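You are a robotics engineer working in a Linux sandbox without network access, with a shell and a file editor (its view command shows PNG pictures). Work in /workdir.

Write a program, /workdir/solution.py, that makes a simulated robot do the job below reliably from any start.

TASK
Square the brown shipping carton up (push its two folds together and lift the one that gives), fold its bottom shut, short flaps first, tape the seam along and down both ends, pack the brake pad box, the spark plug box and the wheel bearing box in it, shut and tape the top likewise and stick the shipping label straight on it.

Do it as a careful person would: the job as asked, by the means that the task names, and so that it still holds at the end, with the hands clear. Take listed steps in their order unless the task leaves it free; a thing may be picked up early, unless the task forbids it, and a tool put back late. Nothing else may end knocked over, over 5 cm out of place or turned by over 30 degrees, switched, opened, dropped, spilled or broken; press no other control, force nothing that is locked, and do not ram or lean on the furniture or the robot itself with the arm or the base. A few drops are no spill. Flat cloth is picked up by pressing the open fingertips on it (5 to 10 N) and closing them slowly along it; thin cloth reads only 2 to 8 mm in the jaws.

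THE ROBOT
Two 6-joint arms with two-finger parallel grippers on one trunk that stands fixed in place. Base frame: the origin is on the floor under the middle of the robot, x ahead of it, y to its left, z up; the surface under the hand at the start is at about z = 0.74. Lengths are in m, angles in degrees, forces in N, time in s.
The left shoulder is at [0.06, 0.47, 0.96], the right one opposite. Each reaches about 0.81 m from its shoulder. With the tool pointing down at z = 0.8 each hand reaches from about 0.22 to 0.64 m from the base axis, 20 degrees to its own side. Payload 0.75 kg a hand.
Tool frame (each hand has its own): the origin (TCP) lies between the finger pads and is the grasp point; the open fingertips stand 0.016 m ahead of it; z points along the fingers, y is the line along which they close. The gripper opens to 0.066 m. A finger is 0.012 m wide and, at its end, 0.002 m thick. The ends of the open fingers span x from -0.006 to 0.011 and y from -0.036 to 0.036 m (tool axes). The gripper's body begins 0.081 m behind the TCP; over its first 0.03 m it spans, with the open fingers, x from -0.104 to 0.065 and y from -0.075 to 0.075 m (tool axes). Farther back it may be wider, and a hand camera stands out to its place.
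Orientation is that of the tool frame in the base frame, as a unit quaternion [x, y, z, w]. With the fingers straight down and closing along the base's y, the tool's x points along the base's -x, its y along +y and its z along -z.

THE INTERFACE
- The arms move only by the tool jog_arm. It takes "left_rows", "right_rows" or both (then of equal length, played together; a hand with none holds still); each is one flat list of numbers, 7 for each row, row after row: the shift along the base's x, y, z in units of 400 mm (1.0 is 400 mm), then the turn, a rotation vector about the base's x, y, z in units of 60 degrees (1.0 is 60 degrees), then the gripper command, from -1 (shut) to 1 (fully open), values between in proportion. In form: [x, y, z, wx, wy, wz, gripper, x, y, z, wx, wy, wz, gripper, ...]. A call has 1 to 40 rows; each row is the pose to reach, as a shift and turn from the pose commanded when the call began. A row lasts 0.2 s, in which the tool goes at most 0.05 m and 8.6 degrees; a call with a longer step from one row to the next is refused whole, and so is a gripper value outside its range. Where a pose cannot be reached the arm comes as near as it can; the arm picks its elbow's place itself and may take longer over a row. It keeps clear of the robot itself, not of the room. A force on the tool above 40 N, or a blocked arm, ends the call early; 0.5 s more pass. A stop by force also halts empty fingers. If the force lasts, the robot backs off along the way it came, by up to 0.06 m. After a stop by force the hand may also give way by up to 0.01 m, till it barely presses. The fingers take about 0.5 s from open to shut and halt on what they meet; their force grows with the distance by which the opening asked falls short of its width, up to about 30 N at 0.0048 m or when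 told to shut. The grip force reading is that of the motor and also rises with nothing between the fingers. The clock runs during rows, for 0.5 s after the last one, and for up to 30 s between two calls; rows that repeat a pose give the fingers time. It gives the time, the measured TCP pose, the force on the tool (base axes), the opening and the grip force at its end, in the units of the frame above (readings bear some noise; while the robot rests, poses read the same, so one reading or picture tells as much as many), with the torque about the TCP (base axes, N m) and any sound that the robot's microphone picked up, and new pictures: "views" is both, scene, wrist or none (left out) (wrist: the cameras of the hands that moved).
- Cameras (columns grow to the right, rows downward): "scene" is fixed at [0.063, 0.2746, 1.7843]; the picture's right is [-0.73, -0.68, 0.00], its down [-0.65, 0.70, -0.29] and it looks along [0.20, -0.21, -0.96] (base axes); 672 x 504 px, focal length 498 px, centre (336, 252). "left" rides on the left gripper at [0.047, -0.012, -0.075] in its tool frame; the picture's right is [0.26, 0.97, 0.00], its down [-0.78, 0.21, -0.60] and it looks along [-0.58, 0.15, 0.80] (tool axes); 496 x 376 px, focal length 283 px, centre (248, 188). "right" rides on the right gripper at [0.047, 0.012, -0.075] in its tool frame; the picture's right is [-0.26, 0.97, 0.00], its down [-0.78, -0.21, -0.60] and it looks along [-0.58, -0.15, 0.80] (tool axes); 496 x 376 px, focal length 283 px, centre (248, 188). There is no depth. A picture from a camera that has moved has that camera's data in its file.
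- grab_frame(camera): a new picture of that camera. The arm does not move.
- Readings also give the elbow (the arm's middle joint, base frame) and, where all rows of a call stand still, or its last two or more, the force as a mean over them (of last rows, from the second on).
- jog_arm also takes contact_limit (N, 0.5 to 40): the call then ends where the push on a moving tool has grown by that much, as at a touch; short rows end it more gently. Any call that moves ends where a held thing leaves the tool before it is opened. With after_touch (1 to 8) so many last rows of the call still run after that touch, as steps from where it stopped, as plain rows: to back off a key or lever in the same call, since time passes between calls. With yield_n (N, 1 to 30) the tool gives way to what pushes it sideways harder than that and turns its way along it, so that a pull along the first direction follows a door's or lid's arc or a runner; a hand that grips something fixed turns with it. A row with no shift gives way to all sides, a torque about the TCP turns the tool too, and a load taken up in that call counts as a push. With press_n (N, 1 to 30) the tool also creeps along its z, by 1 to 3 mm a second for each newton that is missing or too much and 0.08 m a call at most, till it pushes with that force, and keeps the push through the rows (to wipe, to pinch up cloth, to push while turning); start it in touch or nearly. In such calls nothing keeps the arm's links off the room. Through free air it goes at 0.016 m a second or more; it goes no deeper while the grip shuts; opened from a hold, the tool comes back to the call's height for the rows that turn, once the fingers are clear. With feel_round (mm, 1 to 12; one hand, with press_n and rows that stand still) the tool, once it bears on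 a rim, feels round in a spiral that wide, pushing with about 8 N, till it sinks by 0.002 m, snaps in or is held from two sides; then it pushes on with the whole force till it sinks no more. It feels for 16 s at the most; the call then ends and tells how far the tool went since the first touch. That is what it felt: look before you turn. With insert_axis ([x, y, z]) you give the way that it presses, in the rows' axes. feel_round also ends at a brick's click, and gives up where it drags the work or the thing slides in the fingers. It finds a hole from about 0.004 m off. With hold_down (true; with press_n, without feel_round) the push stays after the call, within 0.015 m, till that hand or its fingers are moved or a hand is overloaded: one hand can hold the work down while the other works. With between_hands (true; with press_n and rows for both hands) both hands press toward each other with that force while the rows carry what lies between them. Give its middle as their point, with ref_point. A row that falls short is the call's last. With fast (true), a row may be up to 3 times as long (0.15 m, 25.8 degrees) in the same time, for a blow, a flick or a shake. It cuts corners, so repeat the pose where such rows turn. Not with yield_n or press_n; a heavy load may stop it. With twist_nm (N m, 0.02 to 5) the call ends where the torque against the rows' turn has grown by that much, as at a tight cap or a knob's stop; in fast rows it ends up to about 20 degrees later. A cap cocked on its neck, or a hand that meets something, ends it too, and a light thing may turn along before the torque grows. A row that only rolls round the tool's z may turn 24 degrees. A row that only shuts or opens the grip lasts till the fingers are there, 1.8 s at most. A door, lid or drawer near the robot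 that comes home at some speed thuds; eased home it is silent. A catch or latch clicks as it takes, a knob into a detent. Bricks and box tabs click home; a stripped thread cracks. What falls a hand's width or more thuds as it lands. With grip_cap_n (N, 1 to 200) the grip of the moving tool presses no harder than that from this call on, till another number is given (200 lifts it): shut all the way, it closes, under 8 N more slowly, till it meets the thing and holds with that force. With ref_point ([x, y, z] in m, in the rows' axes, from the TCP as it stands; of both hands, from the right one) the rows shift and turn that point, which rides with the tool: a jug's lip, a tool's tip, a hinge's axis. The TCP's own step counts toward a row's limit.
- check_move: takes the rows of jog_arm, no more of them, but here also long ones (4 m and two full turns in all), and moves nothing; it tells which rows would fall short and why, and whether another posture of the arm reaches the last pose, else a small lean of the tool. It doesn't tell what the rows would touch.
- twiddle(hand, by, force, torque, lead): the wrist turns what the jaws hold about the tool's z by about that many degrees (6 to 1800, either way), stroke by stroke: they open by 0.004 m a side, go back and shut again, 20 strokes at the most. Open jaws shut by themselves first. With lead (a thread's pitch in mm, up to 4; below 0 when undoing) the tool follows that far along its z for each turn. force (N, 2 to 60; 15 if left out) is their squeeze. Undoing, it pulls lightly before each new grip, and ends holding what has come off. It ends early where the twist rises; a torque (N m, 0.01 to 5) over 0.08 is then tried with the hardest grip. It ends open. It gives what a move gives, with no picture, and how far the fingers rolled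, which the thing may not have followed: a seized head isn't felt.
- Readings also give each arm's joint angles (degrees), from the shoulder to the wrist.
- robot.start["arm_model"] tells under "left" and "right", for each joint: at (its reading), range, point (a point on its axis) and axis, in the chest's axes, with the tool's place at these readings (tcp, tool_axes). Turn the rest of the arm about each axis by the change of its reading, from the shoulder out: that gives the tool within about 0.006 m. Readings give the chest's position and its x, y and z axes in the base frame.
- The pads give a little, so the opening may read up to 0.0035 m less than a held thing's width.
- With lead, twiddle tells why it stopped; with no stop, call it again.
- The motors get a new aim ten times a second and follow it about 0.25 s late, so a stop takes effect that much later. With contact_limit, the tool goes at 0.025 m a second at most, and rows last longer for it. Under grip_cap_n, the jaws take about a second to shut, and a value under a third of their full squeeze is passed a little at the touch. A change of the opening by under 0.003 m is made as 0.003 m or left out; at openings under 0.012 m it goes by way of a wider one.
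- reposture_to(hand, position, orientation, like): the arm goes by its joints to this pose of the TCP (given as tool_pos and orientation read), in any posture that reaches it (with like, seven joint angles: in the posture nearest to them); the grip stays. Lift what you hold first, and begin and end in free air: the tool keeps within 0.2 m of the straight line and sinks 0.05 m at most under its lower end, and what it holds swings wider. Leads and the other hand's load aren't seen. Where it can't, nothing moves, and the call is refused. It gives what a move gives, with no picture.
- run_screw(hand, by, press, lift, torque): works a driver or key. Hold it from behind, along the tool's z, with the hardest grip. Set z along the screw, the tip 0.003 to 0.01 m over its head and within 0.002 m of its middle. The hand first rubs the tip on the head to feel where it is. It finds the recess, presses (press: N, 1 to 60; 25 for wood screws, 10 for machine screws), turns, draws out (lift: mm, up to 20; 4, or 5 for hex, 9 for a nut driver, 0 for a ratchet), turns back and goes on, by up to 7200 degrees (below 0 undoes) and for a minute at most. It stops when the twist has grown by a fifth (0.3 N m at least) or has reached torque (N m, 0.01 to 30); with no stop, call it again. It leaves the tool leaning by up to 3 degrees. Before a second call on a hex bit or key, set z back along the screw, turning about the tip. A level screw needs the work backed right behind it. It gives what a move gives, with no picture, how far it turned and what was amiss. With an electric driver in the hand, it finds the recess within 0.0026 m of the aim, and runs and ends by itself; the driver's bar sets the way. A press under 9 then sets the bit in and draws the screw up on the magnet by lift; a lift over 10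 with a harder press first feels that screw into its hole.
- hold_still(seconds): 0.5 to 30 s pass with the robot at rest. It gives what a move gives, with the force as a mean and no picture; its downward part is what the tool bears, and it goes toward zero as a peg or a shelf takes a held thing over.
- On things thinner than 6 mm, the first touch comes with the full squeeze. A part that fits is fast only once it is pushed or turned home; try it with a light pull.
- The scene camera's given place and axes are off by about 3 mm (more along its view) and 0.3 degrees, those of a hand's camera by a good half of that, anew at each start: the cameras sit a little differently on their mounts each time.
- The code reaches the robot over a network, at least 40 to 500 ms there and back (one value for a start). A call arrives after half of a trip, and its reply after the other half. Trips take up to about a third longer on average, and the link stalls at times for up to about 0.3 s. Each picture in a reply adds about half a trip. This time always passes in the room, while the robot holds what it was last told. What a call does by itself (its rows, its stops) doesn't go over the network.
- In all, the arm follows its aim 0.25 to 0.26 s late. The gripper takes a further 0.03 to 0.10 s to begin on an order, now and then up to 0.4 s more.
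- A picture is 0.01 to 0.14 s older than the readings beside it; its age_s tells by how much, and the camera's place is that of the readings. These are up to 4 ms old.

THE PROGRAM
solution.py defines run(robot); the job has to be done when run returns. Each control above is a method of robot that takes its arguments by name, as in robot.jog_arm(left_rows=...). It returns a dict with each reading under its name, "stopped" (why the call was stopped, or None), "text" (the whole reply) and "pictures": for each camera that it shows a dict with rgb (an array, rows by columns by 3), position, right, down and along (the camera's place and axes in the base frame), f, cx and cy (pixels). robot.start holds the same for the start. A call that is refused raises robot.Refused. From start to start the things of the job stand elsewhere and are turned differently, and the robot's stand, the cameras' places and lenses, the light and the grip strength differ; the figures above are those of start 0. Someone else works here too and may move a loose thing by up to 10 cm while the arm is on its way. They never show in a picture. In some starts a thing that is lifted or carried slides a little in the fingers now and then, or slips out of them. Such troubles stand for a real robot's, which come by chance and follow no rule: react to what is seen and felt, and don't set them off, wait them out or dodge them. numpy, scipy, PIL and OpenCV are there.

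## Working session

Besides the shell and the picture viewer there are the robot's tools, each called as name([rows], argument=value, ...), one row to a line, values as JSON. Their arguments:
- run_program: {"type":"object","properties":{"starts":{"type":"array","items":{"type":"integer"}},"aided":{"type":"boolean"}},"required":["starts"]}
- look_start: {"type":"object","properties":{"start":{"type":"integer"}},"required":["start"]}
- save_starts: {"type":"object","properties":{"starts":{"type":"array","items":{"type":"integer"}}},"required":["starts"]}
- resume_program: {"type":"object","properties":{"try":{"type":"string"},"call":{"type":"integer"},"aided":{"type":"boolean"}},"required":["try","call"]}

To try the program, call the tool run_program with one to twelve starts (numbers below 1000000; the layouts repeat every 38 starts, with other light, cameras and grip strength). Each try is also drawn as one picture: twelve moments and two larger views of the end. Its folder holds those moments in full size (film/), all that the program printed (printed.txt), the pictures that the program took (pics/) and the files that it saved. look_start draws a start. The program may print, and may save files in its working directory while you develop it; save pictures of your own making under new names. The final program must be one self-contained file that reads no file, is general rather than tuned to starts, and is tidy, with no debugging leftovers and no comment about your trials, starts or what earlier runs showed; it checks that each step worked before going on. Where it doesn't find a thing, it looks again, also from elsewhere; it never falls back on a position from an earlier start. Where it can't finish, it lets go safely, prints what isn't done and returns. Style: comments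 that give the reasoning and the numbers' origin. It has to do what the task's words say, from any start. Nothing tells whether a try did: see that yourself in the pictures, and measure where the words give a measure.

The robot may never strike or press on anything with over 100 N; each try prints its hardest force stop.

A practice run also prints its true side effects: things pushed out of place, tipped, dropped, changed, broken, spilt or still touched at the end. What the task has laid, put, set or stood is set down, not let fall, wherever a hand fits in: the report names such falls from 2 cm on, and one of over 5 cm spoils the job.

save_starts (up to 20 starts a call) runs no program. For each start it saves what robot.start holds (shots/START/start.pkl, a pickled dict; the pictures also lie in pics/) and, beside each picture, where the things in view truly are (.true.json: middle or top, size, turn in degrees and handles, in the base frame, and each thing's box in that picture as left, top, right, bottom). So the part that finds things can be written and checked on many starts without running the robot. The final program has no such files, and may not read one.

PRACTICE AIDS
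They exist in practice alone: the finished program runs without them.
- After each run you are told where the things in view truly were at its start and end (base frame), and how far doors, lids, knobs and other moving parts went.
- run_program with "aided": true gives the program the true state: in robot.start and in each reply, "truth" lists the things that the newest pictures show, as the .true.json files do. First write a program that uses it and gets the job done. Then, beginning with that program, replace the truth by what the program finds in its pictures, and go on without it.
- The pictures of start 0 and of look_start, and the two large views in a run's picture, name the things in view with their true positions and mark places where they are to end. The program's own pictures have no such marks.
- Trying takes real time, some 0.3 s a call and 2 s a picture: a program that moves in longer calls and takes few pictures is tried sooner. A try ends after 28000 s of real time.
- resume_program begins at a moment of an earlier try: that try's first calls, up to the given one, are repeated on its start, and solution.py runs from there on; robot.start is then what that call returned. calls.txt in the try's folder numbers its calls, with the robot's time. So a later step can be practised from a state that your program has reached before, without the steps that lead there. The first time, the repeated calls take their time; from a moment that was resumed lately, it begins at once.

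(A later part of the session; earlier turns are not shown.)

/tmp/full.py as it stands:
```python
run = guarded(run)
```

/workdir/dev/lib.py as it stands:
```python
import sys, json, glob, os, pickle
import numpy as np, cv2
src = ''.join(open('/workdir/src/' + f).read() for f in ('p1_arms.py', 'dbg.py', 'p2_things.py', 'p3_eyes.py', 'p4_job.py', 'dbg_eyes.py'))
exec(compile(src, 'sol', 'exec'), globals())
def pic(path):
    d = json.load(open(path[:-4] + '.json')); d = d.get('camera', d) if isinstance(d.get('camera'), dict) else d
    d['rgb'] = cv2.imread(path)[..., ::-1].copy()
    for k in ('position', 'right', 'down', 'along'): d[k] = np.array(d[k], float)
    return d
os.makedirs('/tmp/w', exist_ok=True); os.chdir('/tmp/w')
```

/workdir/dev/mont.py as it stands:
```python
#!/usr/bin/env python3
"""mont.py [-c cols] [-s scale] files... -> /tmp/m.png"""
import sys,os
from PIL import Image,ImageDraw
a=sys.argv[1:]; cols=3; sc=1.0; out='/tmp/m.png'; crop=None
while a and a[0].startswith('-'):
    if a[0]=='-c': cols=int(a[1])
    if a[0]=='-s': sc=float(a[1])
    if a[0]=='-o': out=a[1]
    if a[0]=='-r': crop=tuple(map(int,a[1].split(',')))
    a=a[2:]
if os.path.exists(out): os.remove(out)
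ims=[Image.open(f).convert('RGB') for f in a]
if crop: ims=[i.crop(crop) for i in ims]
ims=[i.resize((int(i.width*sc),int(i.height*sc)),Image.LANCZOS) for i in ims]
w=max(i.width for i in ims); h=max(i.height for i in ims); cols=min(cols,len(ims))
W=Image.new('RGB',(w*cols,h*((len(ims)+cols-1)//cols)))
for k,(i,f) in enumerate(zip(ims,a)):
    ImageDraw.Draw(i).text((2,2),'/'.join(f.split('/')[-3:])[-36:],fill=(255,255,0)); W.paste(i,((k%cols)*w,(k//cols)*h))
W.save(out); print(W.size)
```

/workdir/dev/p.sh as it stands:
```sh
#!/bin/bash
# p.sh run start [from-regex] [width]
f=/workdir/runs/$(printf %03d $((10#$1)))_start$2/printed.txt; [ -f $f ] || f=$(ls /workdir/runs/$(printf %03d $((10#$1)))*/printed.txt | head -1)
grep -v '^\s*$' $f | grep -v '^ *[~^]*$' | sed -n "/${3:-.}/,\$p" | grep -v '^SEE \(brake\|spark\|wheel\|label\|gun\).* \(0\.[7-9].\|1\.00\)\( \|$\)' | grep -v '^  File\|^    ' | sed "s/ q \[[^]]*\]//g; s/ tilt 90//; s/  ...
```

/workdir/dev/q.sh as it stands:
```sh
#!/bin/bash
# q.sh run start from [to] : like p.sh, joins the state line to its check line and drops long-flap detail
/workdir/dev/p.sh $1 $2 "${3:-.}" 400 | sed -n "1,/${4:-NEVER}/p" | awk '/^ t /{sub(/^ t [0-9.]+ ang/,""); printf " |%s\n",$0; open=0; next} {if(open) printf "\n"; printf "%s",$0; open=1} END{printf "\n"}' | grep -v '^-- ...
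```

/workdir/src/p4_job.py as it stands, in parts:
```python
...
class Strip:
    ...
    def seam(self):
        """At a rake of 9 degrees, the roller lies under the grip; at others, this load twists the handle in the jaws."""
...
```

run_program(starts=[0,1,2,3,4,5], aided=true)

```text
start 0: the program ran to its end; ended at 1119 s after 577 calls; force stops 0; side effects: none; picture: runs/100_start0/film.png
truly, at the start (base frame, m): brake pad box middle [0.339, 0.373, 0.755], turned 102.0 degrees; brown shipping carton inside top [0.262, 0.083, 0.828], turned -59.0 degrees; spark plug box middle [0.229, 0.303, 0.752], turned -72.0 degrees; wheel bearing box middle [0.249, -0.267, 0.752], turned -99.0 degrees; shipping label middle [0.52, 0.364, 0.815], turned -82.0 degrees; label feeder middle [0.546, 0.367, 0.777], turned -82.0 degrees; brown shipping carton front bottom flap middle [0.22, 0.058, 0.742], turned to 0.0 degrees (shut 90.0, open 0.0); brown shipping carton back bottom flap middle [0.307, -0.088, 0.752], turned to 0.0 degrees (shut 90.0, open 0.0); brown shipping carton left bottom flap middle [0.206, 0.09, 0.749], turned to 0.0 degrees (shut 90.0, open 0.0); brown shipping carton back wall middle [0.388, -0.04, 0.752], turned to 178.0 degrees (shut 90.0, open 0.0); brown shipping carton left wall middle [0.283, 0.136, 0.749], turned to 2.0 degrees (shut 90.0, open 0.0); brown shipping carton front top flap middle [0.381, 0.154, 0.742], turned to 0.0 degrees (shut 90.0, open 0.0); brown shipping carton back top flap middle [0.468, 0.008, 0.752], turned to 0.0 degrees (shut 90.0, open 0.0); brown shipping carton left top flap middle [0.36, 0.182, 0.749], turned to 0.0 degrees (shut 90.0, open 0.0); red tape gun middle [0.389,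 -0.254, 0.769], turned 22.0 degrees
truly, at the end (base frame, m): shipping label middle [0.376, 0.035, 0.845], turned -113.0 degrees
truly, parts that move: brown shipping carton front bottom flap turns from 90 (shut) to 0 (open) degrees: 0 at the start, -1.6 to 90.4 on the way, 90 at the end; brown shipping carton back bottom flap turns from 90 (shut) to 0 (open) degrees: 0 at the start, -1.1 to 90.4 on the way, 90.1 at the end; brown shipping carton left bottom flap turns from 90 (shut) to 0 (open) degrees: 0 at the start, 0 to 157.1 on the way, 89.7 at the end; brown shipping carton back wall turns from 90 (shut) to 0 (open) degrees: 178 at the start, 45 to 178 on the way, 92.2 at the end; brown shipping carton left wall turns from 90 (shut) to 0 (open) degrees: 2 at the start, 2 to 135 on the way, 87.8 at the end; brown shipping carton front top flap turns from 90 (shut) to 0 (open) degrees: 0 at the start, -2.6 to 90.4 on the way, 90.3 at the end; brown shipping carton back top flap turns from 90 (shut) to 0 (open) degrees: 0 at the start, -0.5 to 90.4 on the way, 90.3 at the end; brown shipping carton left top flap turns from 90 (shut) to 0 (open) degrees: 0 at the start, -2.2 to 152.6 on the way, 93.1 at the end

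start 1: the program ran to its end; ended at 1030 s after 414 calls; force stops 4, the hardest at 44 N; side effects: sp plugs was dropped, not set down; spark plug box was let fall 29 cm into its place; picture: runs/100_start1/film.png
truly, at the start (base frame, m): brown shipping carton middle [0.358, 0.055, 0.742], turned -90.0 degrees; brake pad box middle [0.321, 0.306, 0.755], turned 114.0 degrees; brown shipping carton inside top [0.313, 0.055, 0.828], turned -90.0 degrees; spark plug box middle [0.223, 0.28, 0.752], turned -94.0 degrees; wheel bearing box middle [0.223, -0.34, 0.752], turned -84.0 degrees; shipping label middle [0.443, 0.305, 0.815], turned -90.0 degrees; brown shipping carton back wall middle [0.358, -0.115, 0.752], turned to 178.0 degrees (shut 90.0, open 0.0); brown shipping carton back bottom flap middle [0.264, -0.115, 0.752], turned to 0.0 degrees (shut 90.0, open 0.0); label feeder middle [0.469, 0.305, 0.777], turned -90.0 degrees; brown shipping carton back top flap middle [0.452, -0.115, 0.752], turned to 0.0 degrees (shut 90.0, open 0.0); brown shipping carton left wall middle [0.358, 0.09, 0.749], turned to 2.0 degrees (shut 90.0, open 0.0); brown shipping carton front bottom flap middle [0.264, 0.055, 0.742], turned to 0.0 degrees (shut 90.0, open 0.0); brown shipping carton front top flap middle [0.452, 0.055, 0.742], turned to 0.0 degrees (shut 90.0, open 0.0); brown shipping carton left bottom flap middle [0.268, 0.09, 0.749], turned to 0.0 degrees (shut 90.0, open 0.0); brown shipping carton left top flap middle [0.448, 0.09, 0.749], turned to 0.0 degrees (shut 90.0, open 0.0); red tape gun middle [0.382, -0.381, 0.769], turned 10.0 degrees
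truly, at the end (base frame, m): brown shipping carton middle [0.32, -0.079, 0.792], turned 158.0 degrees; brake pad box middle [0.341, -0.026, 0.762], turned 155.0 degrees; brown shipping carton inside top [0.353, 0.001, 0.748], turned 158.0 degrees; spark plug box middle [0.375, 0.019, 0.758], turned -36.0 degrees; wheel bearing box middle [0.223, -0.34, 0.752], turned -84.0 degrees; shipping label middle [0.443, 0.305, 0.815], turned -90.0 degrees; red tape gun middle [0.413, -0.381, 0.769], turned 13.0 degrees
truly, parts that move: brown shipping carton back wall turns from 90 (shut) to 0 (open) degrees: 178 at the start, 45 to 178 on the way, 92.1 at the end; brown shipping carton back bottom flap turns from 90 (shut) to 0 (open) degrees: 0 at the start, -4.3 to 90.4 on the way, 90 at the end; brown shipping carton back top flap turns from 90 (shut) to 0 (open) degrees: 0 at the start, -1.2 to 11.2 on the way, 0.1 at the end; brown shipping carton left wall turns from 90 (shut) to 0 (open) degrees: 2 at the start, 2 to 135 on the way, 87.9 at the end; brown shipping carton front bottom flap turns from 90 (shut) to 0 (open) degrees: 0 at the start, -7.4 to 90.5 on the way, 90.1 at the end; brown shipping carton front top flap turns from 90 (shut) to 0 (open) degrees: 0 at the start, -0.9 to 3.5 on the way, 0.6 at the end; brown shipping carton left bottom flap turns from 90 (shut) to 0 (open) degrees: 0 at the start, 0 to 156.6 on the way, 89.8 at the end; brown shipping carton left top flap turns from 90 (shut) to 0 (open) degrees: 0 at the start, -0.1 to 0 on the way, 0 at the end

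start 2: the program ran to its end; ended at 216 s after 99 calls; force stops 0; side effects: none; picture: runs/100_start2/film.png
truly, at the start (base frame, m): brown shipping carton middle [0.414, 0.14, 0.742], turned -73.0 degrees; brake pad box middle [0.331, 0.478, 0.755], turned 15.0 degrees; brown shipping carton inside top [0.371, 0.127, 0.828], turned -73.0 degrees; spark plug box middle [0.379, 0.335, 0.752], turned -84.0 degrees; wheel bearing box middle [0.352, -0.208, 0.752], turned -86.0 degrees; shipping label middle [0.582, 0.318, 0.815], turned -74.0 degrees; brown shipping carton back bottom flap middle [0.374, -0.05, 0.752], turned to 0.0 degrees (shut 90.0, open 0.0); brown shipping carton front bottom flap middle [0.324, 0.112, 0.742], turned to 0.0 degrees (shut 90.0, open 0.0); brown shipping carton left bottom flap middle [0.318, 0.147, 0.749], turned to 0.0 degrees (shut 90.0, open 0.0); brown shipping carton back wall middle [0.464, -0.023, 0.752], turned to 178.0 degrees (shut 90.0, open 0.0); brown shipping carton left wall middle [0.404, 0.173, 0.749], turned to 2.0 degrees (shut 90.0, open 0.0); brown shipping carton left top flap middle [0.49, 0.2, 0.749], turned to 0.0 degrees (shut 90.0, open 0.0); brown shipping carton back top flap middle [0.554, 0.005, 0.752], turned to 0.0 degrees (shut 90.0, open 0.0); label feeder middle [0.607, 0.325, 0.777], turned -74.0 degrees; brown shipping carton front top flap middle [0.504, 0.167, 0.742], turned to 0.0 degrees (shut 90.0, open 0.0); red tape gun middle [0.433, -0.31, 0.769], turned 10.0 degrees
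truly, at the end (base frame, m): brown shipping carton middle [0.313, -0.07, 0.876], turned -18.0 degrees; brake pad box middle [0.331, 0.478, 0.755], turned 15.0 degrees; brown shipping carton inside top [0.341, 0.012, 0.921], turned -18.0 degrees; spark plug box middle [0.379, 0.335, 0.752], turned -84.0 degrees; wheel bearing box middle [0.352, -0.208, 0.752], turned -86.0 degrees; shipping label middle [0.582, 0.318, 0.815], turned -74.0 degrees
truly, parts that move: brown shipping carton back bottom flap turns from 90 (shut) to 0 (open) degrees: 0 at the start, 0 to 0.2 on the way, 0.2 at the end; brown shipping carton front bottom flap turns from 90 (shut) to 0 (open) degrees: 0 at the start, -1.6 to 0.6 on the way, -0.3 at the end; brown shipping carton left bottom flap turns from 90 (shut) to 0 (open) degrees: 0 at the start, 0 to 3.4 on the way, 1.5 at the end; brown shipping carton back wall turns from 90 (shut) to 0 (open) degrees: 178 at the start, 45 to 178 on the way, 94.3 at the end; brown shipping carton left wall turns from 90 (shut) to 0 (open) degrees: 2 at the start, 2 to 135 on the way, 85.7 at the end; brown shipping carton left top flap turns from 90 (shut) to 0 (open) degrees: 0 at the start, 0 to 0.2 on the way, 0.2 at the end; brown shipping carton back top flap turns from 90 (shut) to 0 (open) degrees: 0 at the start, -1.1 to 0.9 on the way, 0.9 at the end; brown shipping carton front top flap turns from 90 (shut) to 0 (open) degrees: 0 at the start, -0.4 to 1.1 on the way, -0.4 at the end

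start 3: the program ran to its end; ended at 307 s after 125 calls; force stops 2, the hardest at 91 N; side effects: none; picture: runs/100_start3/film.png
truly, at the start (base frame, m): brake pad box middle [0.388, 0.351, 0.755], turned -105.0 degrees; brown shipping carton inside top [0.301, 0.112, 0.828], turned -74.0 degrees; spark plug box middle [0.284, 0.379, 0.752], turned -124.0 degrees; wheel bearing box middle [0.393, -0.192, 0.752], turned -75.0 degrees; shipping label middle [0.483, 0.412, 0.815], turned -86.0 degrees; label feeder middle [0.509, 0.414, 0.777], turned -86.0 degrees; brown shipping carton back bottom flap middle [0.301, -0.065, 0.752], turned to 0.0 degrees (shut 90.0, open 0.0); brown shipping carton back wall middle [0.391, -0.039, 0.752], turned to 178.0 degrees (shut 90.0, open 0.0); brown shipping carton left top flap middle [0.42, 0.183, 0.749], turned to 0.0 degrees (shut 90.0, open 0.0); brown shipping carton front bottom flap middle [0.253, 0.098, 0.742], turned to 0.0 degrees (shut 90.0, open 0.0); brown shipping carton left bottom flap middle [0.247, 0.133, 0.749], turned to 0.0 degrees (shut 90.0, open 0.0); brown shipping carton left wall middle [0.334, 0.158, 0.749], turned to 2.0 degrees (shut 90.0, open 0.0); brown shipping carton front top flap middle [0.434, 0.151, 0.742], turned to 0.0 degrees (shut 90.0, open 0.0); brown shipping carton back top flap middle [0.481, -0.012, 0.752], turned to 0.0 degrees (shut 90.0, open 0.0)
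truly, at the end (base frame, m): brake pad box middle [0.388, 0.351, 0.755], turned -105.0 degrees; spark plug box middle [0.284, 0.379, 0.752], turned -124.0 degrees; shipping label middle [0.483, 0.412, 0.815], turned -86.0 degrees; brown shipping carton right bottom flap middle [0.221, -0.402, 0.88], turned to -0.0 degrees (shut 90.0, open 0.0); brown shipping carton right wall middle [0.31, -0.4, 0.892], turned to 86.9 degrees (shut 90.0, open 0.0); brown shipping carton right top flap middle [0.399, -0.398, 0.903], turned to -0.0 degrees (shut 90.0, open 0.0); brown shipping carton back bottom flap middle [0.206, -0.269, 0.939], turned to 0.3 degrees (shut 90.0, open 0.0); brown shipping carton back wall middle [0.299, -0.267, 0.951], turned to 93.1 degrees (shut 90.0, open 0.0); brown shipping carton back top flap middle [0.392, -0.264, 0.963], turned to 0.2 degrees (shut 90.0, open 0.0); label feeder middle [0.509, 0.414, 0.777], turned -86.0 degrees
truly, parts that move: brown shipping carton back bottom flap turns from 90 (shut) to 0 (open) degrees: 0 at the start, 0 to 0.3 on the way, 0.3 at the end; brown shipping carton back wall turns from 90 (shut) to 0 (open) degrees: 178 at the start, 45 to 178 on the way, 93.1 at the end; brown shipping carton left top flap turns from 90 (shut) to 0 (open) degrees: 0 at the start, 0 to 0 on the way, 0 at the end; brown shipping carton front bottom flap turns from 90 (shut) to 0 (open) degrees: 0 at the start, 0 to 0.9 on the way, 0.9 at the end; brown shipping carton left bottom flap turns from 90 (shut) to 0 (open) degrees: 0 at the start, 0 to 0 on the way, -0 at the end; brown shipping carton left wall turns from 90 (shut) to 0 (open) degrees: 2 at the start, 2 to 135 on the way, 86.9 at the end; brown shipping carton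 front top flap turns from 90 (shut) to 0 (open) degrees: 0 at the start, 0 to 0.2 on the way, 0.2 at the end; brown shipping carton back top flap turns from 90 (shut) to 0 (open) degrees: 0 at the start, 0 to 0.2 on the way, 0.2 at the end

start 4: the program ran to its end; ended at 1462 s after 653 calls; force stops 1, the hardest at 40 N; side effects: sp pads was dropped, not set down; brake pad box was let fall 6 cm into its place; picture: runs/100_start4/film.png
truly, at the start (base frame, m): brown shipping carton middle [0.408, 0.005, 0.742], turned -90.0 degrees; brake pad box middle [0.39, 0.344, 0.755], turned -141.0 degrees; brown shipping carton inside top [0.363, 0.005, 0.828], turned -90.0 degrees; spark plug box middle [0.311, 0.182, 0.752], turned -171.0 degrees; wheel bearing box middle [0.273, -0.39, 0.752], turned -84.0 degrees; shipping label middle [0.493, 0.255, 0.815], turned -90.0 degrees; label feeder middle [0.519, 0.255, 0.777], turned -90.0 degrees; brown shipping carton back bottom flap middle [0.314, -0.165, 0.752], turned to 0.0 degrees (shut 90.0, open 0.0); brown shipping carton back wall middle [0.408, -0.165, 0.752], turned to 178.0 degrees (shut 90.0, open 0.0); brown shipping carton left wall middle [0.408, 0.04, 0.749], turned to 2.0 degrees (shut 90.0, open 0.0); brown shipping carton left bottom flap middle [0.318, 0.04, 0.749], turned to 0.0 degrees (shut 90.0, open 0.0); brown shipping carton front bottom flap middle [0.314, 0.005, 0.742], turned to 0.0 degrees (shut 90.0, open 0.0); brown shipping carton left top flap middle [0.498, 0.04, 0.749], turned to 0.0 degrees (shut 90.0, open 0.0); brown shipping carton back top flap middle [0.502, -0.165, 0.752], turned to 0.0 degrees (shut 90.0, open 0.0); brown shipping carton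 front top flap middle [0.502, 0.005, 0.742], turned to 0.0 degrees (shut 90.0, open 0.0); red tape gun middle [0.432, -0.431, 0.769], turned 10.0 degrees
truly, at the end (base frame, m): shipping label middle [0.493, 0.255, 0.815], turned -90.0 degrees; red tape gun middle [0.36, -0.63, 0.767], turned 154.0 degrees
truly, parts that move: brown shipping carton back bottom flap turns from 90 (shut) to 0 (open) degrees: 0 at the start, -3.4 to 90.3 on the way, 90 at the end; brown shipping carton back wall turns from 90 (shut) to 0 (open) degrees: 178 at the start, 45 to 178 on the way, 92.1 at the end; brown shipping carton left wall turns from 90 (shut) to 0 (open) degrees: 2 at the start, 2 to 135 on the way, 87.9 at the end; brown shipping carton left bottom flap turns from 90 (shut) to 0 (open) degrees: 0 at the start, 0 to 152.9 on the way, 89.7 at the end; brown shipping carton front bottom flap turns from 90 (shut) to 0 (open) degrees: 0 at the start, -5 to 90.4 on the way, 90 at the end; brown shipping carton left top flap turns from 90 (shut) to 0 (open) degrees: 0 at the start, -2.4 to 151.2 on the way, 92.1 at the end; brown shipping carton back top flap turns from 90 (shut) to 0 (open) degrees: 0 at the start, -0.8 to 90.3 on the way, 90.3 at the end; brown shipping carton front top flap turns from 90 (shut) to 0 (open) degrees: 0 at the start, -5.2 to 90.4 on the way, 90.3 at the end

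start 5: the program ran to its end; ended at 155 s after 68 calls; force stops 0; side effects: none; picture: runs/100_start5/film.png
truly, at the start (base frame, m): brown shipping carton middle [0.406, 0.017, 0.742], turned -79.0 degrees; brake pad box middle [0.388, 0.237, 0.755], turned -174.0 degrees; brown shipping carton inside top [0.362, 0.008, 0.828], turned -79.0 degrees; spark plug box middle [0.445, 0.405, 0.752], turned -175.0 degrees; wheel bearing box middle [0.268, -0.285, 0.752], turned -103.0 degrees; shipping label middle [0.564, 0.279, 0.815], turned -98.0 degrees; brown shipping carton back bottom flap middle [0.346, -0.168, 0.752], turned to 0.0 degrees (shut 90.0, open 0.0); brown shipping carton front bottom flap middle [0.314, -0.001, 0.742], turned to 0.0 degrees (shut 90.0, open 0.0); brown shipping carton back wall middle [0.438, -0.15, 0.752], turned to 178.0 degrees (shut 90.0, open 0.0); brown shipping carton left bottom flap middle [0.311, 0.034, 0.749], turned to 0.0 degrees (shut 90.0, open 0.0); brown shipping carton left wall middle [0.399, 0.051, 0.749], turned to 2.0 degrees (shut 90.0, open 0.0); brown shipping carton back top flap middle [0.53, -0.132, 0.752], turned to 0.0 degrees (shut 90.0, open 0.0); brown shipping carton front top flap middle [0.498, 0.035, 0.742], turned to 0.0 degrees (shut 90.0, open 0.0); label feeder middle [0.59, 0.276, 0.777], turned -98.0 degrees; brown shipping carton left top flap middle [0.488, 0.068, 0.749], turned to 0.0 degrees (shut 90.0, open 0.0); red tape gun middle [0.412, -0.431, 0.769], turned 19.0 degrees
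truly, at the end (base frame, m): brown shipping carton middle [0.264, -0.024, 0.876], turned -75.0 degrees; brake pad box middle [0.388, 0.237, 0.755], turned -174.0 degrees; brown shipping carton inside top [0.348, -0.002, 0.921], turned -75.0 degrees; spark plug box middle [0.445, 0.405, 0.752], turned -175.0 degrees; wheel bearing box middle [0.268, -0.285, 0.752], turned -103.0 degrees; shipping label middle [0.564, 0.279, 0.815], turned -98.0 degrees; red tape gun middle [0.412, -0.431, 0.769], turned 19.0 degrees
truly, parts that move: brown shipping carton back bottom flap turns from 90 (shut) to 0 (open) degrees: 0 at the start, 0 to 0 on the way, 0 at the end; brown shipping carton front bottom flap turns from 90 (shut) to 0 (open) degrees: 0 at the start, 0 to 1.2 on the way, 1.2 at the end; brown shipping carton back wall turns from 90 (shut) to 0 (open) degrees: 178 at the start, 45 to 178 on the way, 106 at the end; brown shipping carton left bottom flap turns from 90 (shut) to 0 (open) degrees: 0 at the start, 0 to 2.8 on the way, 1.5 at the end; brown shipping carton left wall turns from 90 (shut) to 0 (open) degrees: 2 at the start, 2 to 135 on the way, 74 at the end; brown shipping carton back top flap turns from 90 (shut) to 0 (open) degrees: 0 at the start, 0 to 1.9 on the way, 1.9 at the end; brown shipping carton front top flap turns from 90 (shut) to 0 (open) degrees: 0 at the start, 0 to 0.1 on the way, 0.1 at the end; brown shipping carton left top flap turns from 90 (shut) to 0 (open) degrees: 0 at the start, 0 to 0 on the way, 0 at the end
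```

```bash
cd /workdir; dev/s.py 100
```

```text
## 0: SQ slide 57.9 94.0 94.3 84.6 UP TURN bS(101 101) bL(52 49 100 100)
 bT sight(120 11 43) sight(126 5 35) far-3(3,-49) far-5(2,-49)r v4rrr v9rrrr v12rr back(-152 12 8) rol [-159 9 10] 0.8 back(-152 14 15) rol [-160 10 16] 0.78 n3(14,-12,21.8) n4(11,-7,21.8) n5(10,-11,22.1)r n5(9,-23,22.1)r n5(8,-37,22.4) n5(9,-38,22.4) n5(8,-47,22.4)r n5(8,-51,22.4) n5(10,-60,22.4) n5(11,-66,22.4) k54 k46 k38 k30 laid43
 FLIP R(left hand out of r) SET P1 P2 slide box P3
 tS(90 90 93 90 94) tL(90 52 90 51 93 90 94)
 tT sight(120 11 41) sight(124 -1 38) far-3(-1,-49) far-5(-4,-49)r v-5rrr v-3rrrr v0r back(-152 -11 8) rol [-159 -14 8] 0.81 back(-152 16 15) rol [-159 14 13] 0.8 n3(7,-12,21.8) n4(8,-12,21.8)r n5(8,-12,22.1) n5(8,-14,22.1) n5(6,-22,22.1)r n5(6,-31,22.1) n5(5,-40,22.1) n5(7,-48,22.1)r n5(7,-56,22.1)sr laid57
 LAB label [ 5 42 0.] -0.6 1.0
 All done.
## 1: SQ slide 52.0 88.8 90.8 85.2 UP R(left hand out of r) TURN bS(96 92) bL(53 53 96 92)
 bT sight(121 30 33) sight(101 -7 36) far-3(-3,-60) far-5(-3,-59) far-6(-3,-58) far-8(-4,-54)r v-2rrr v-11rrr v-7rr back(-159 -14 17) rol [-160 -14 18] 0.88 back(-159 15 14) rol [-160 14 18] 0.81 n3(6,-19,21.8) n4(9,-25,22.6) n5(7,-30,23.7)r n5(3,-43,24.1)r n4(2,-50,24.1) n4(5,-55,24.1) n4(5,-58,24.1) n5(4,-67,24.1) k54 k46s laid35 R(right hand out of )+
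 FLIP R(right hand out of ) SET P1 slide box P2 slide box R(stopped in row 9 l) [!stopped in row 9 (left hand): the force on the tool passed i] R(heard thud) slide box+ [!stopped in row 7 (left hand): the force on the tool passed i] slide box R(stopped in row 7 l) [!stopped in row 7 (left hand): the force on the tool passed i] slide box R(stopped in row 7 l) [!stopped in row 7 (left hand): the force on the tool passed i]
 Not done: pack the spark plug box; pack 
## 2: SQ slide slide 65.4 99.7 98.2 93.1 UP see:carton.59 TURN see:carton.59 see:carton.50 [!the carton does not stand as it should.] see:carton.50 [!the carton does not stand as it should.] see:carton.51 [!the carton does not stand as it should.] see:carton.50 [!the carton does not stand as it should.]
 Not done: turn it; fold the bottom's sho
## 3: SQ slide slide R(stopped in row 3 r) [!stopped in row 3 (right hand): the force on the tool passed ] slide 61.1 96.3 93.5 R(stopped in row 11 ) [!stopped in row 11 (right hand): the force on the tool passed] see:gun.00 see:gun.00 see:gun.00 see:gun.00 see:gun.00 see:gun.00 see:gun.00 see:gun.00 see:gun.00 [!the gun is not to be seen.] see:gun.00 see:gun.00 see:gun.00 see:gun.00 see:gun.00 see:gun.00 see:gun.00 see:gun.00 see:gun.00 [!the gun is not to be seen.]
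 Not done: square the carton up; stand it
## 4: SQ 51.3 94.7 95.7 84.1 UP R(left hand out of r) TURN see:carton.59 bS see:carton.59 [!a hand does not get to its place.](98 98) bL(53 47 93 91)
 bT sight(118 -23 44) sight(113 6 37) far-3(4,-51)r v9rrr v13rrr v13rr back(-148 1 16) rol [-160 5 15] 0.83 back(-149 9 16) rol [-161 10 15] 0.84 n3(8,-16,22.0)r n4(7,-10,22.0) n5(9,-11,22.0) n5(8,-19,22.0) n5(6,-26,22.0)r n5(7,-33,22.0) n5(7,-42,22.0)r n5(8,-49,22.0) n5(9,-59,22.0) n5(8,-66,22.0) k54 k46 k38 k30 laid41
 FLIP R(right hand out of )+ SET P1 P2 slide box P3
 tS(90 90 92 90 90) tL(90 53 90 49 92 90 90)
 tT sight(131 -37 37) sight(115 8 35) far-3(6,-50) far-5(6,-49)r v15rrr v12rrr v8rr back(-150 3 37) rol [-160 4 35] 0.76 back(-151 7 16) rol [-162 11 14] 0.81 n3(4,-15,22.0)r n4(1,-12,22.0) n5(-1,-15,22.0) n5(-14,-24,22.4)r n5(-19,-37,22.4) n5(-26,-45,22.8) n5(-28,-52,22.8) n5(-29,-54,22.8) n5(-29,-55,22.8) k54s laid20 [!the tape does not reach down the near end.] R(right hand out of )+ sight(127 -17 33) [!the seam is not where it should be.] R(right hand out of )++ sight(130 -46 43) [!the seam is not where it should be.] R(right hand out of )+ [!stopped in row 1 (right hand): the force on the tool passed ] R(right hand out of )
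 Not done: tape the top; stick the label 
## 5: SQ 66.5 101.8 102.0 82.1 UP see:carton.54 [!the carton does not stand as it should.] see:carton.54 [!the carton does not stand as it should.] see:carton.54 [!the carton does not stand as it should.] see:carton.54 [!the carton does not stand as it should.]
 Not done: stand it up; turn it; fold the
```

```bash
cd /workdir
python dev/mont.py -c 4 -s 0.7 $(ls runs/100_start2/fit*.jpg | tail -7 | head -4) $(ls runs/100_start5/fit*.jpg | tail -3 | head -2) $(ls runs/100_start4/fit*.jpg | sed -n 6,7p); grep -h "^SEE carton" runs/100_start{2,5,4}/printed.txt | cut -c1-110 | awk '!s[$0]++' | head -14
```

```text
(1388, 526)
SEE carton (0.3656,-0.0271,-84.6) 0.59  corner 85.0 true None {}
SEE carton (0.3659,-0.0273,-84.6) 0.59  corner 85.0 true None {}
SEE carton (0.3424,0.0111,-17.8) 0.50  corner 85.1 true None {}
SEE carton (0.3425,0.0112,-17.8) 0.50  corner 85.1 true None {}
SEE carton (0.3423,0.0111,-18.0) 0.51  corner 85.1 true None {}
SEE carton (0.3424,0.0112,-17.9) 0.50  corner 85.1 true None {}
SEE carton (0.3551,-0.0275,-75.6) 0.54  corner 75.4 true None {}
SEE carton (0.3551,-0.0274,-75.6) 0.54  corner 75.5 true None {}
SEE carton (0.3551,-0.0273,-75.6) 0.54  corner 75.5 true None {}
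SEE carton (0.3742,-0.0398,-89.9) 0.68  corner 95.6 true None {}
SEE carton (0.3742,-0.0398,-89.9) 0.67  corner 95.7 true None {}
SEE carton (0.3566,-0.0084,-19.0) 0.59  corner 77.8 true None {}
SEE carton (0.3567,-0.0084,-19.0) 0.59  corner 77.8 true None {}
SEE carton (0.3567,-0.0083,-19.0) 0.60  corner 77.8 true None {}
```

View /tmp/m.png

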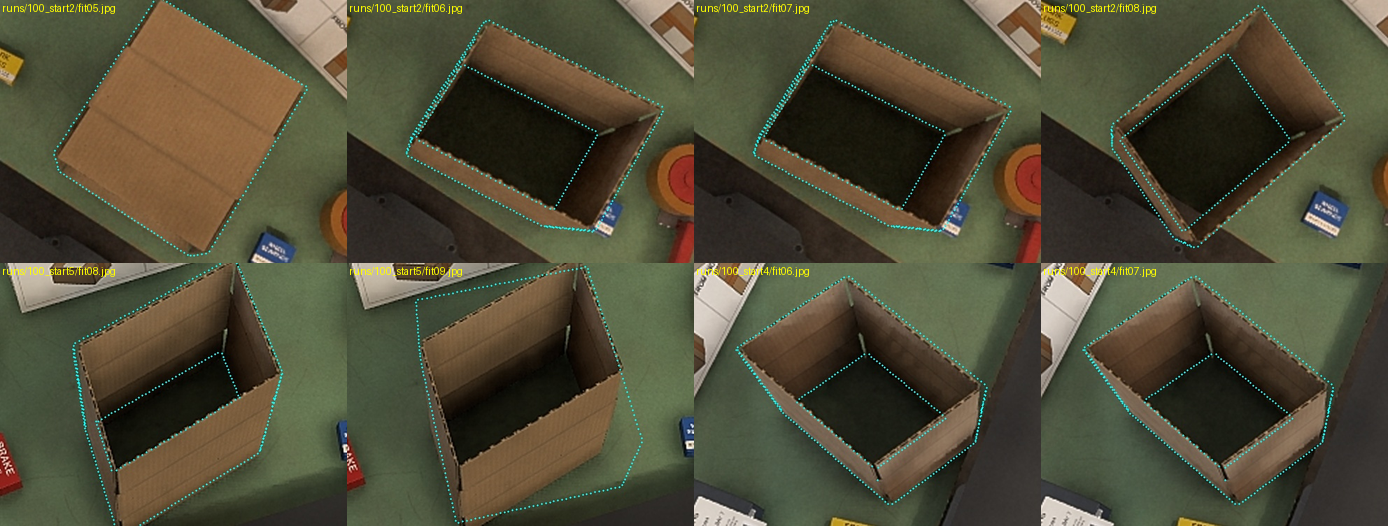

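```bash
cd /workdir && W=260 dev/q.sh 100 3 | grep -v '^CLIP' | head -24 | cut -c1-250; ls runs/100_start3/pics/*.png | xargs -n1 basename | head -24 | tr '\n' ' '
```

```text
===== square the carton up 0
SEE lying (.3495,.1233,-73.7) .92 corner 6.5
goal (.3495,.1233,-90.0)
bared 0
SEE lying (.3554,.1216,-86.3) .88 corner 7.9
goal (.3554,.0856,-90.0)
bared 0
SEE lying (.3589,.0945,-89.9) .87 corner 8
bared 0
REMARK 88.4 [stopped in row 3 (right hand): the force on the tool passed its limit at 42 N (the readings are from after the stop); the commanded pose is now the measured one]
Trying to square the carton up: stopped in row 3 (right hand): the force on the tool passed its limit at 42 N (the readings are from after the stop); the commanded pose is now the measured one.
-- trouble l [0 0 0] F [1 -1 -2] r [0 0 0] F [0 1 3] | 2 None None tilt None [(brake, [.388, .351, .755], -105.0, 0), (spark, [.284, .379, .752], -124.0, 0), (wheel, [.389, -.219, .752], -90.0, 0), (shipp, [.483, .412, .815], -86.0, 0), (red t, [.444
SEE lying (.3584,.0964,-89.5) .87 corner 8.1
goal (.3584,.1204,-97.0)
bared 0
SEE lying (.3655,.1188,-98.3) .88 corner 7.4
bared 0
table [.0001 .0021]
-- 68 l [-1 1 -2] F [-1 7 -1] r [2 1 3] F [-4 -11 0] | 61.1 None None tilt None 
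-- 100 l [-5 -2 -8] F [-2 7 14] r [-2 -1 -3] F [-3 -7 13] | 96.3 [.357, .084, .742] -99 
-- off l [6 10 0] F [3 -8 -5] r [3 -8 -4] F [-1 -1 12] | 93.5 [.352, .099, .742] -98 
REMARK 187.9 [stopped in row 11 (right hand): the force on the tool passed its limit at 91 N (the readings are from after the stop); the commanded pose is now the measured one]
Trying to square the carton up: stopped in row 11 (right hand): the force on the tool passed its limit at 91 N (the readings are from after the stop); the commanded pose is now the measured one.
-- trouble l [0 -1 0] F [0 1 0] r [0 0 0] F [6 10 4] | 135 [.345, .07, .742] -98 [(brake, [.388, .351, .755], -105.0, 0), (spark, [.284, .379, .752], -124.0, 0), (wheel, [.389, -.219, .752], -89.0, 0), (shipp, [.483, .412, .815], -86.0, 0)]
000_left.png 000_right.png 000_scene.png 003_scene.png 004_scene.png 007_scene.png 019_scene.png 022_scene.png 034_scene.png 037_scene.png 044_scene.png 051_scene.png 052_scene.png 055_scene.png 067_scene.png 070_scene.png 091_scene.png 095_scene.png 097_scene.png 100_scene.png 106_scene.png 108_left.png 110_left.png 113_left.png xargs: basename: terminated by signal 13
```

View /workdir/runs/100_start3/film.png

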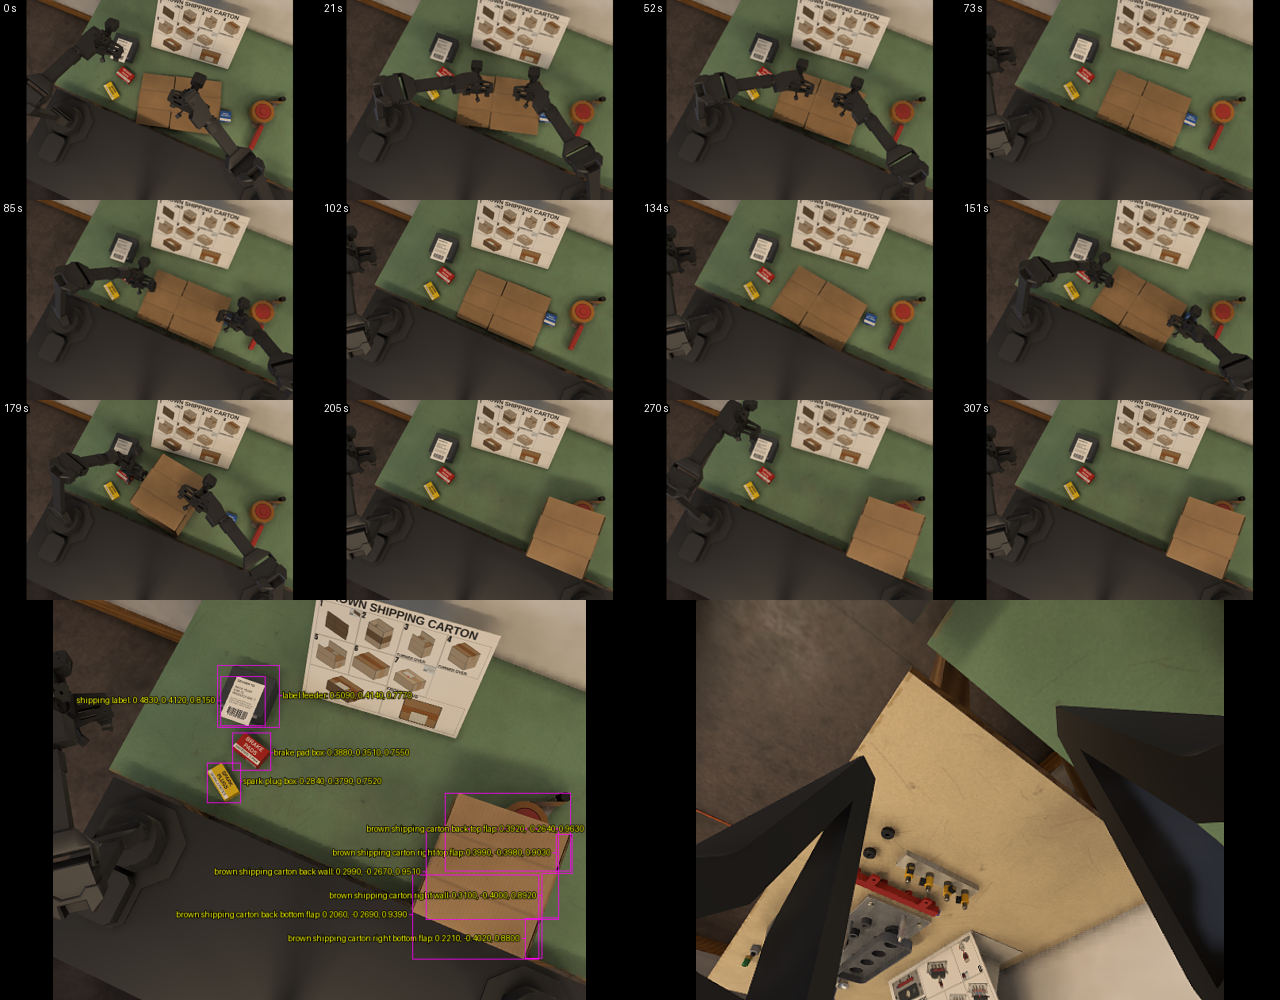

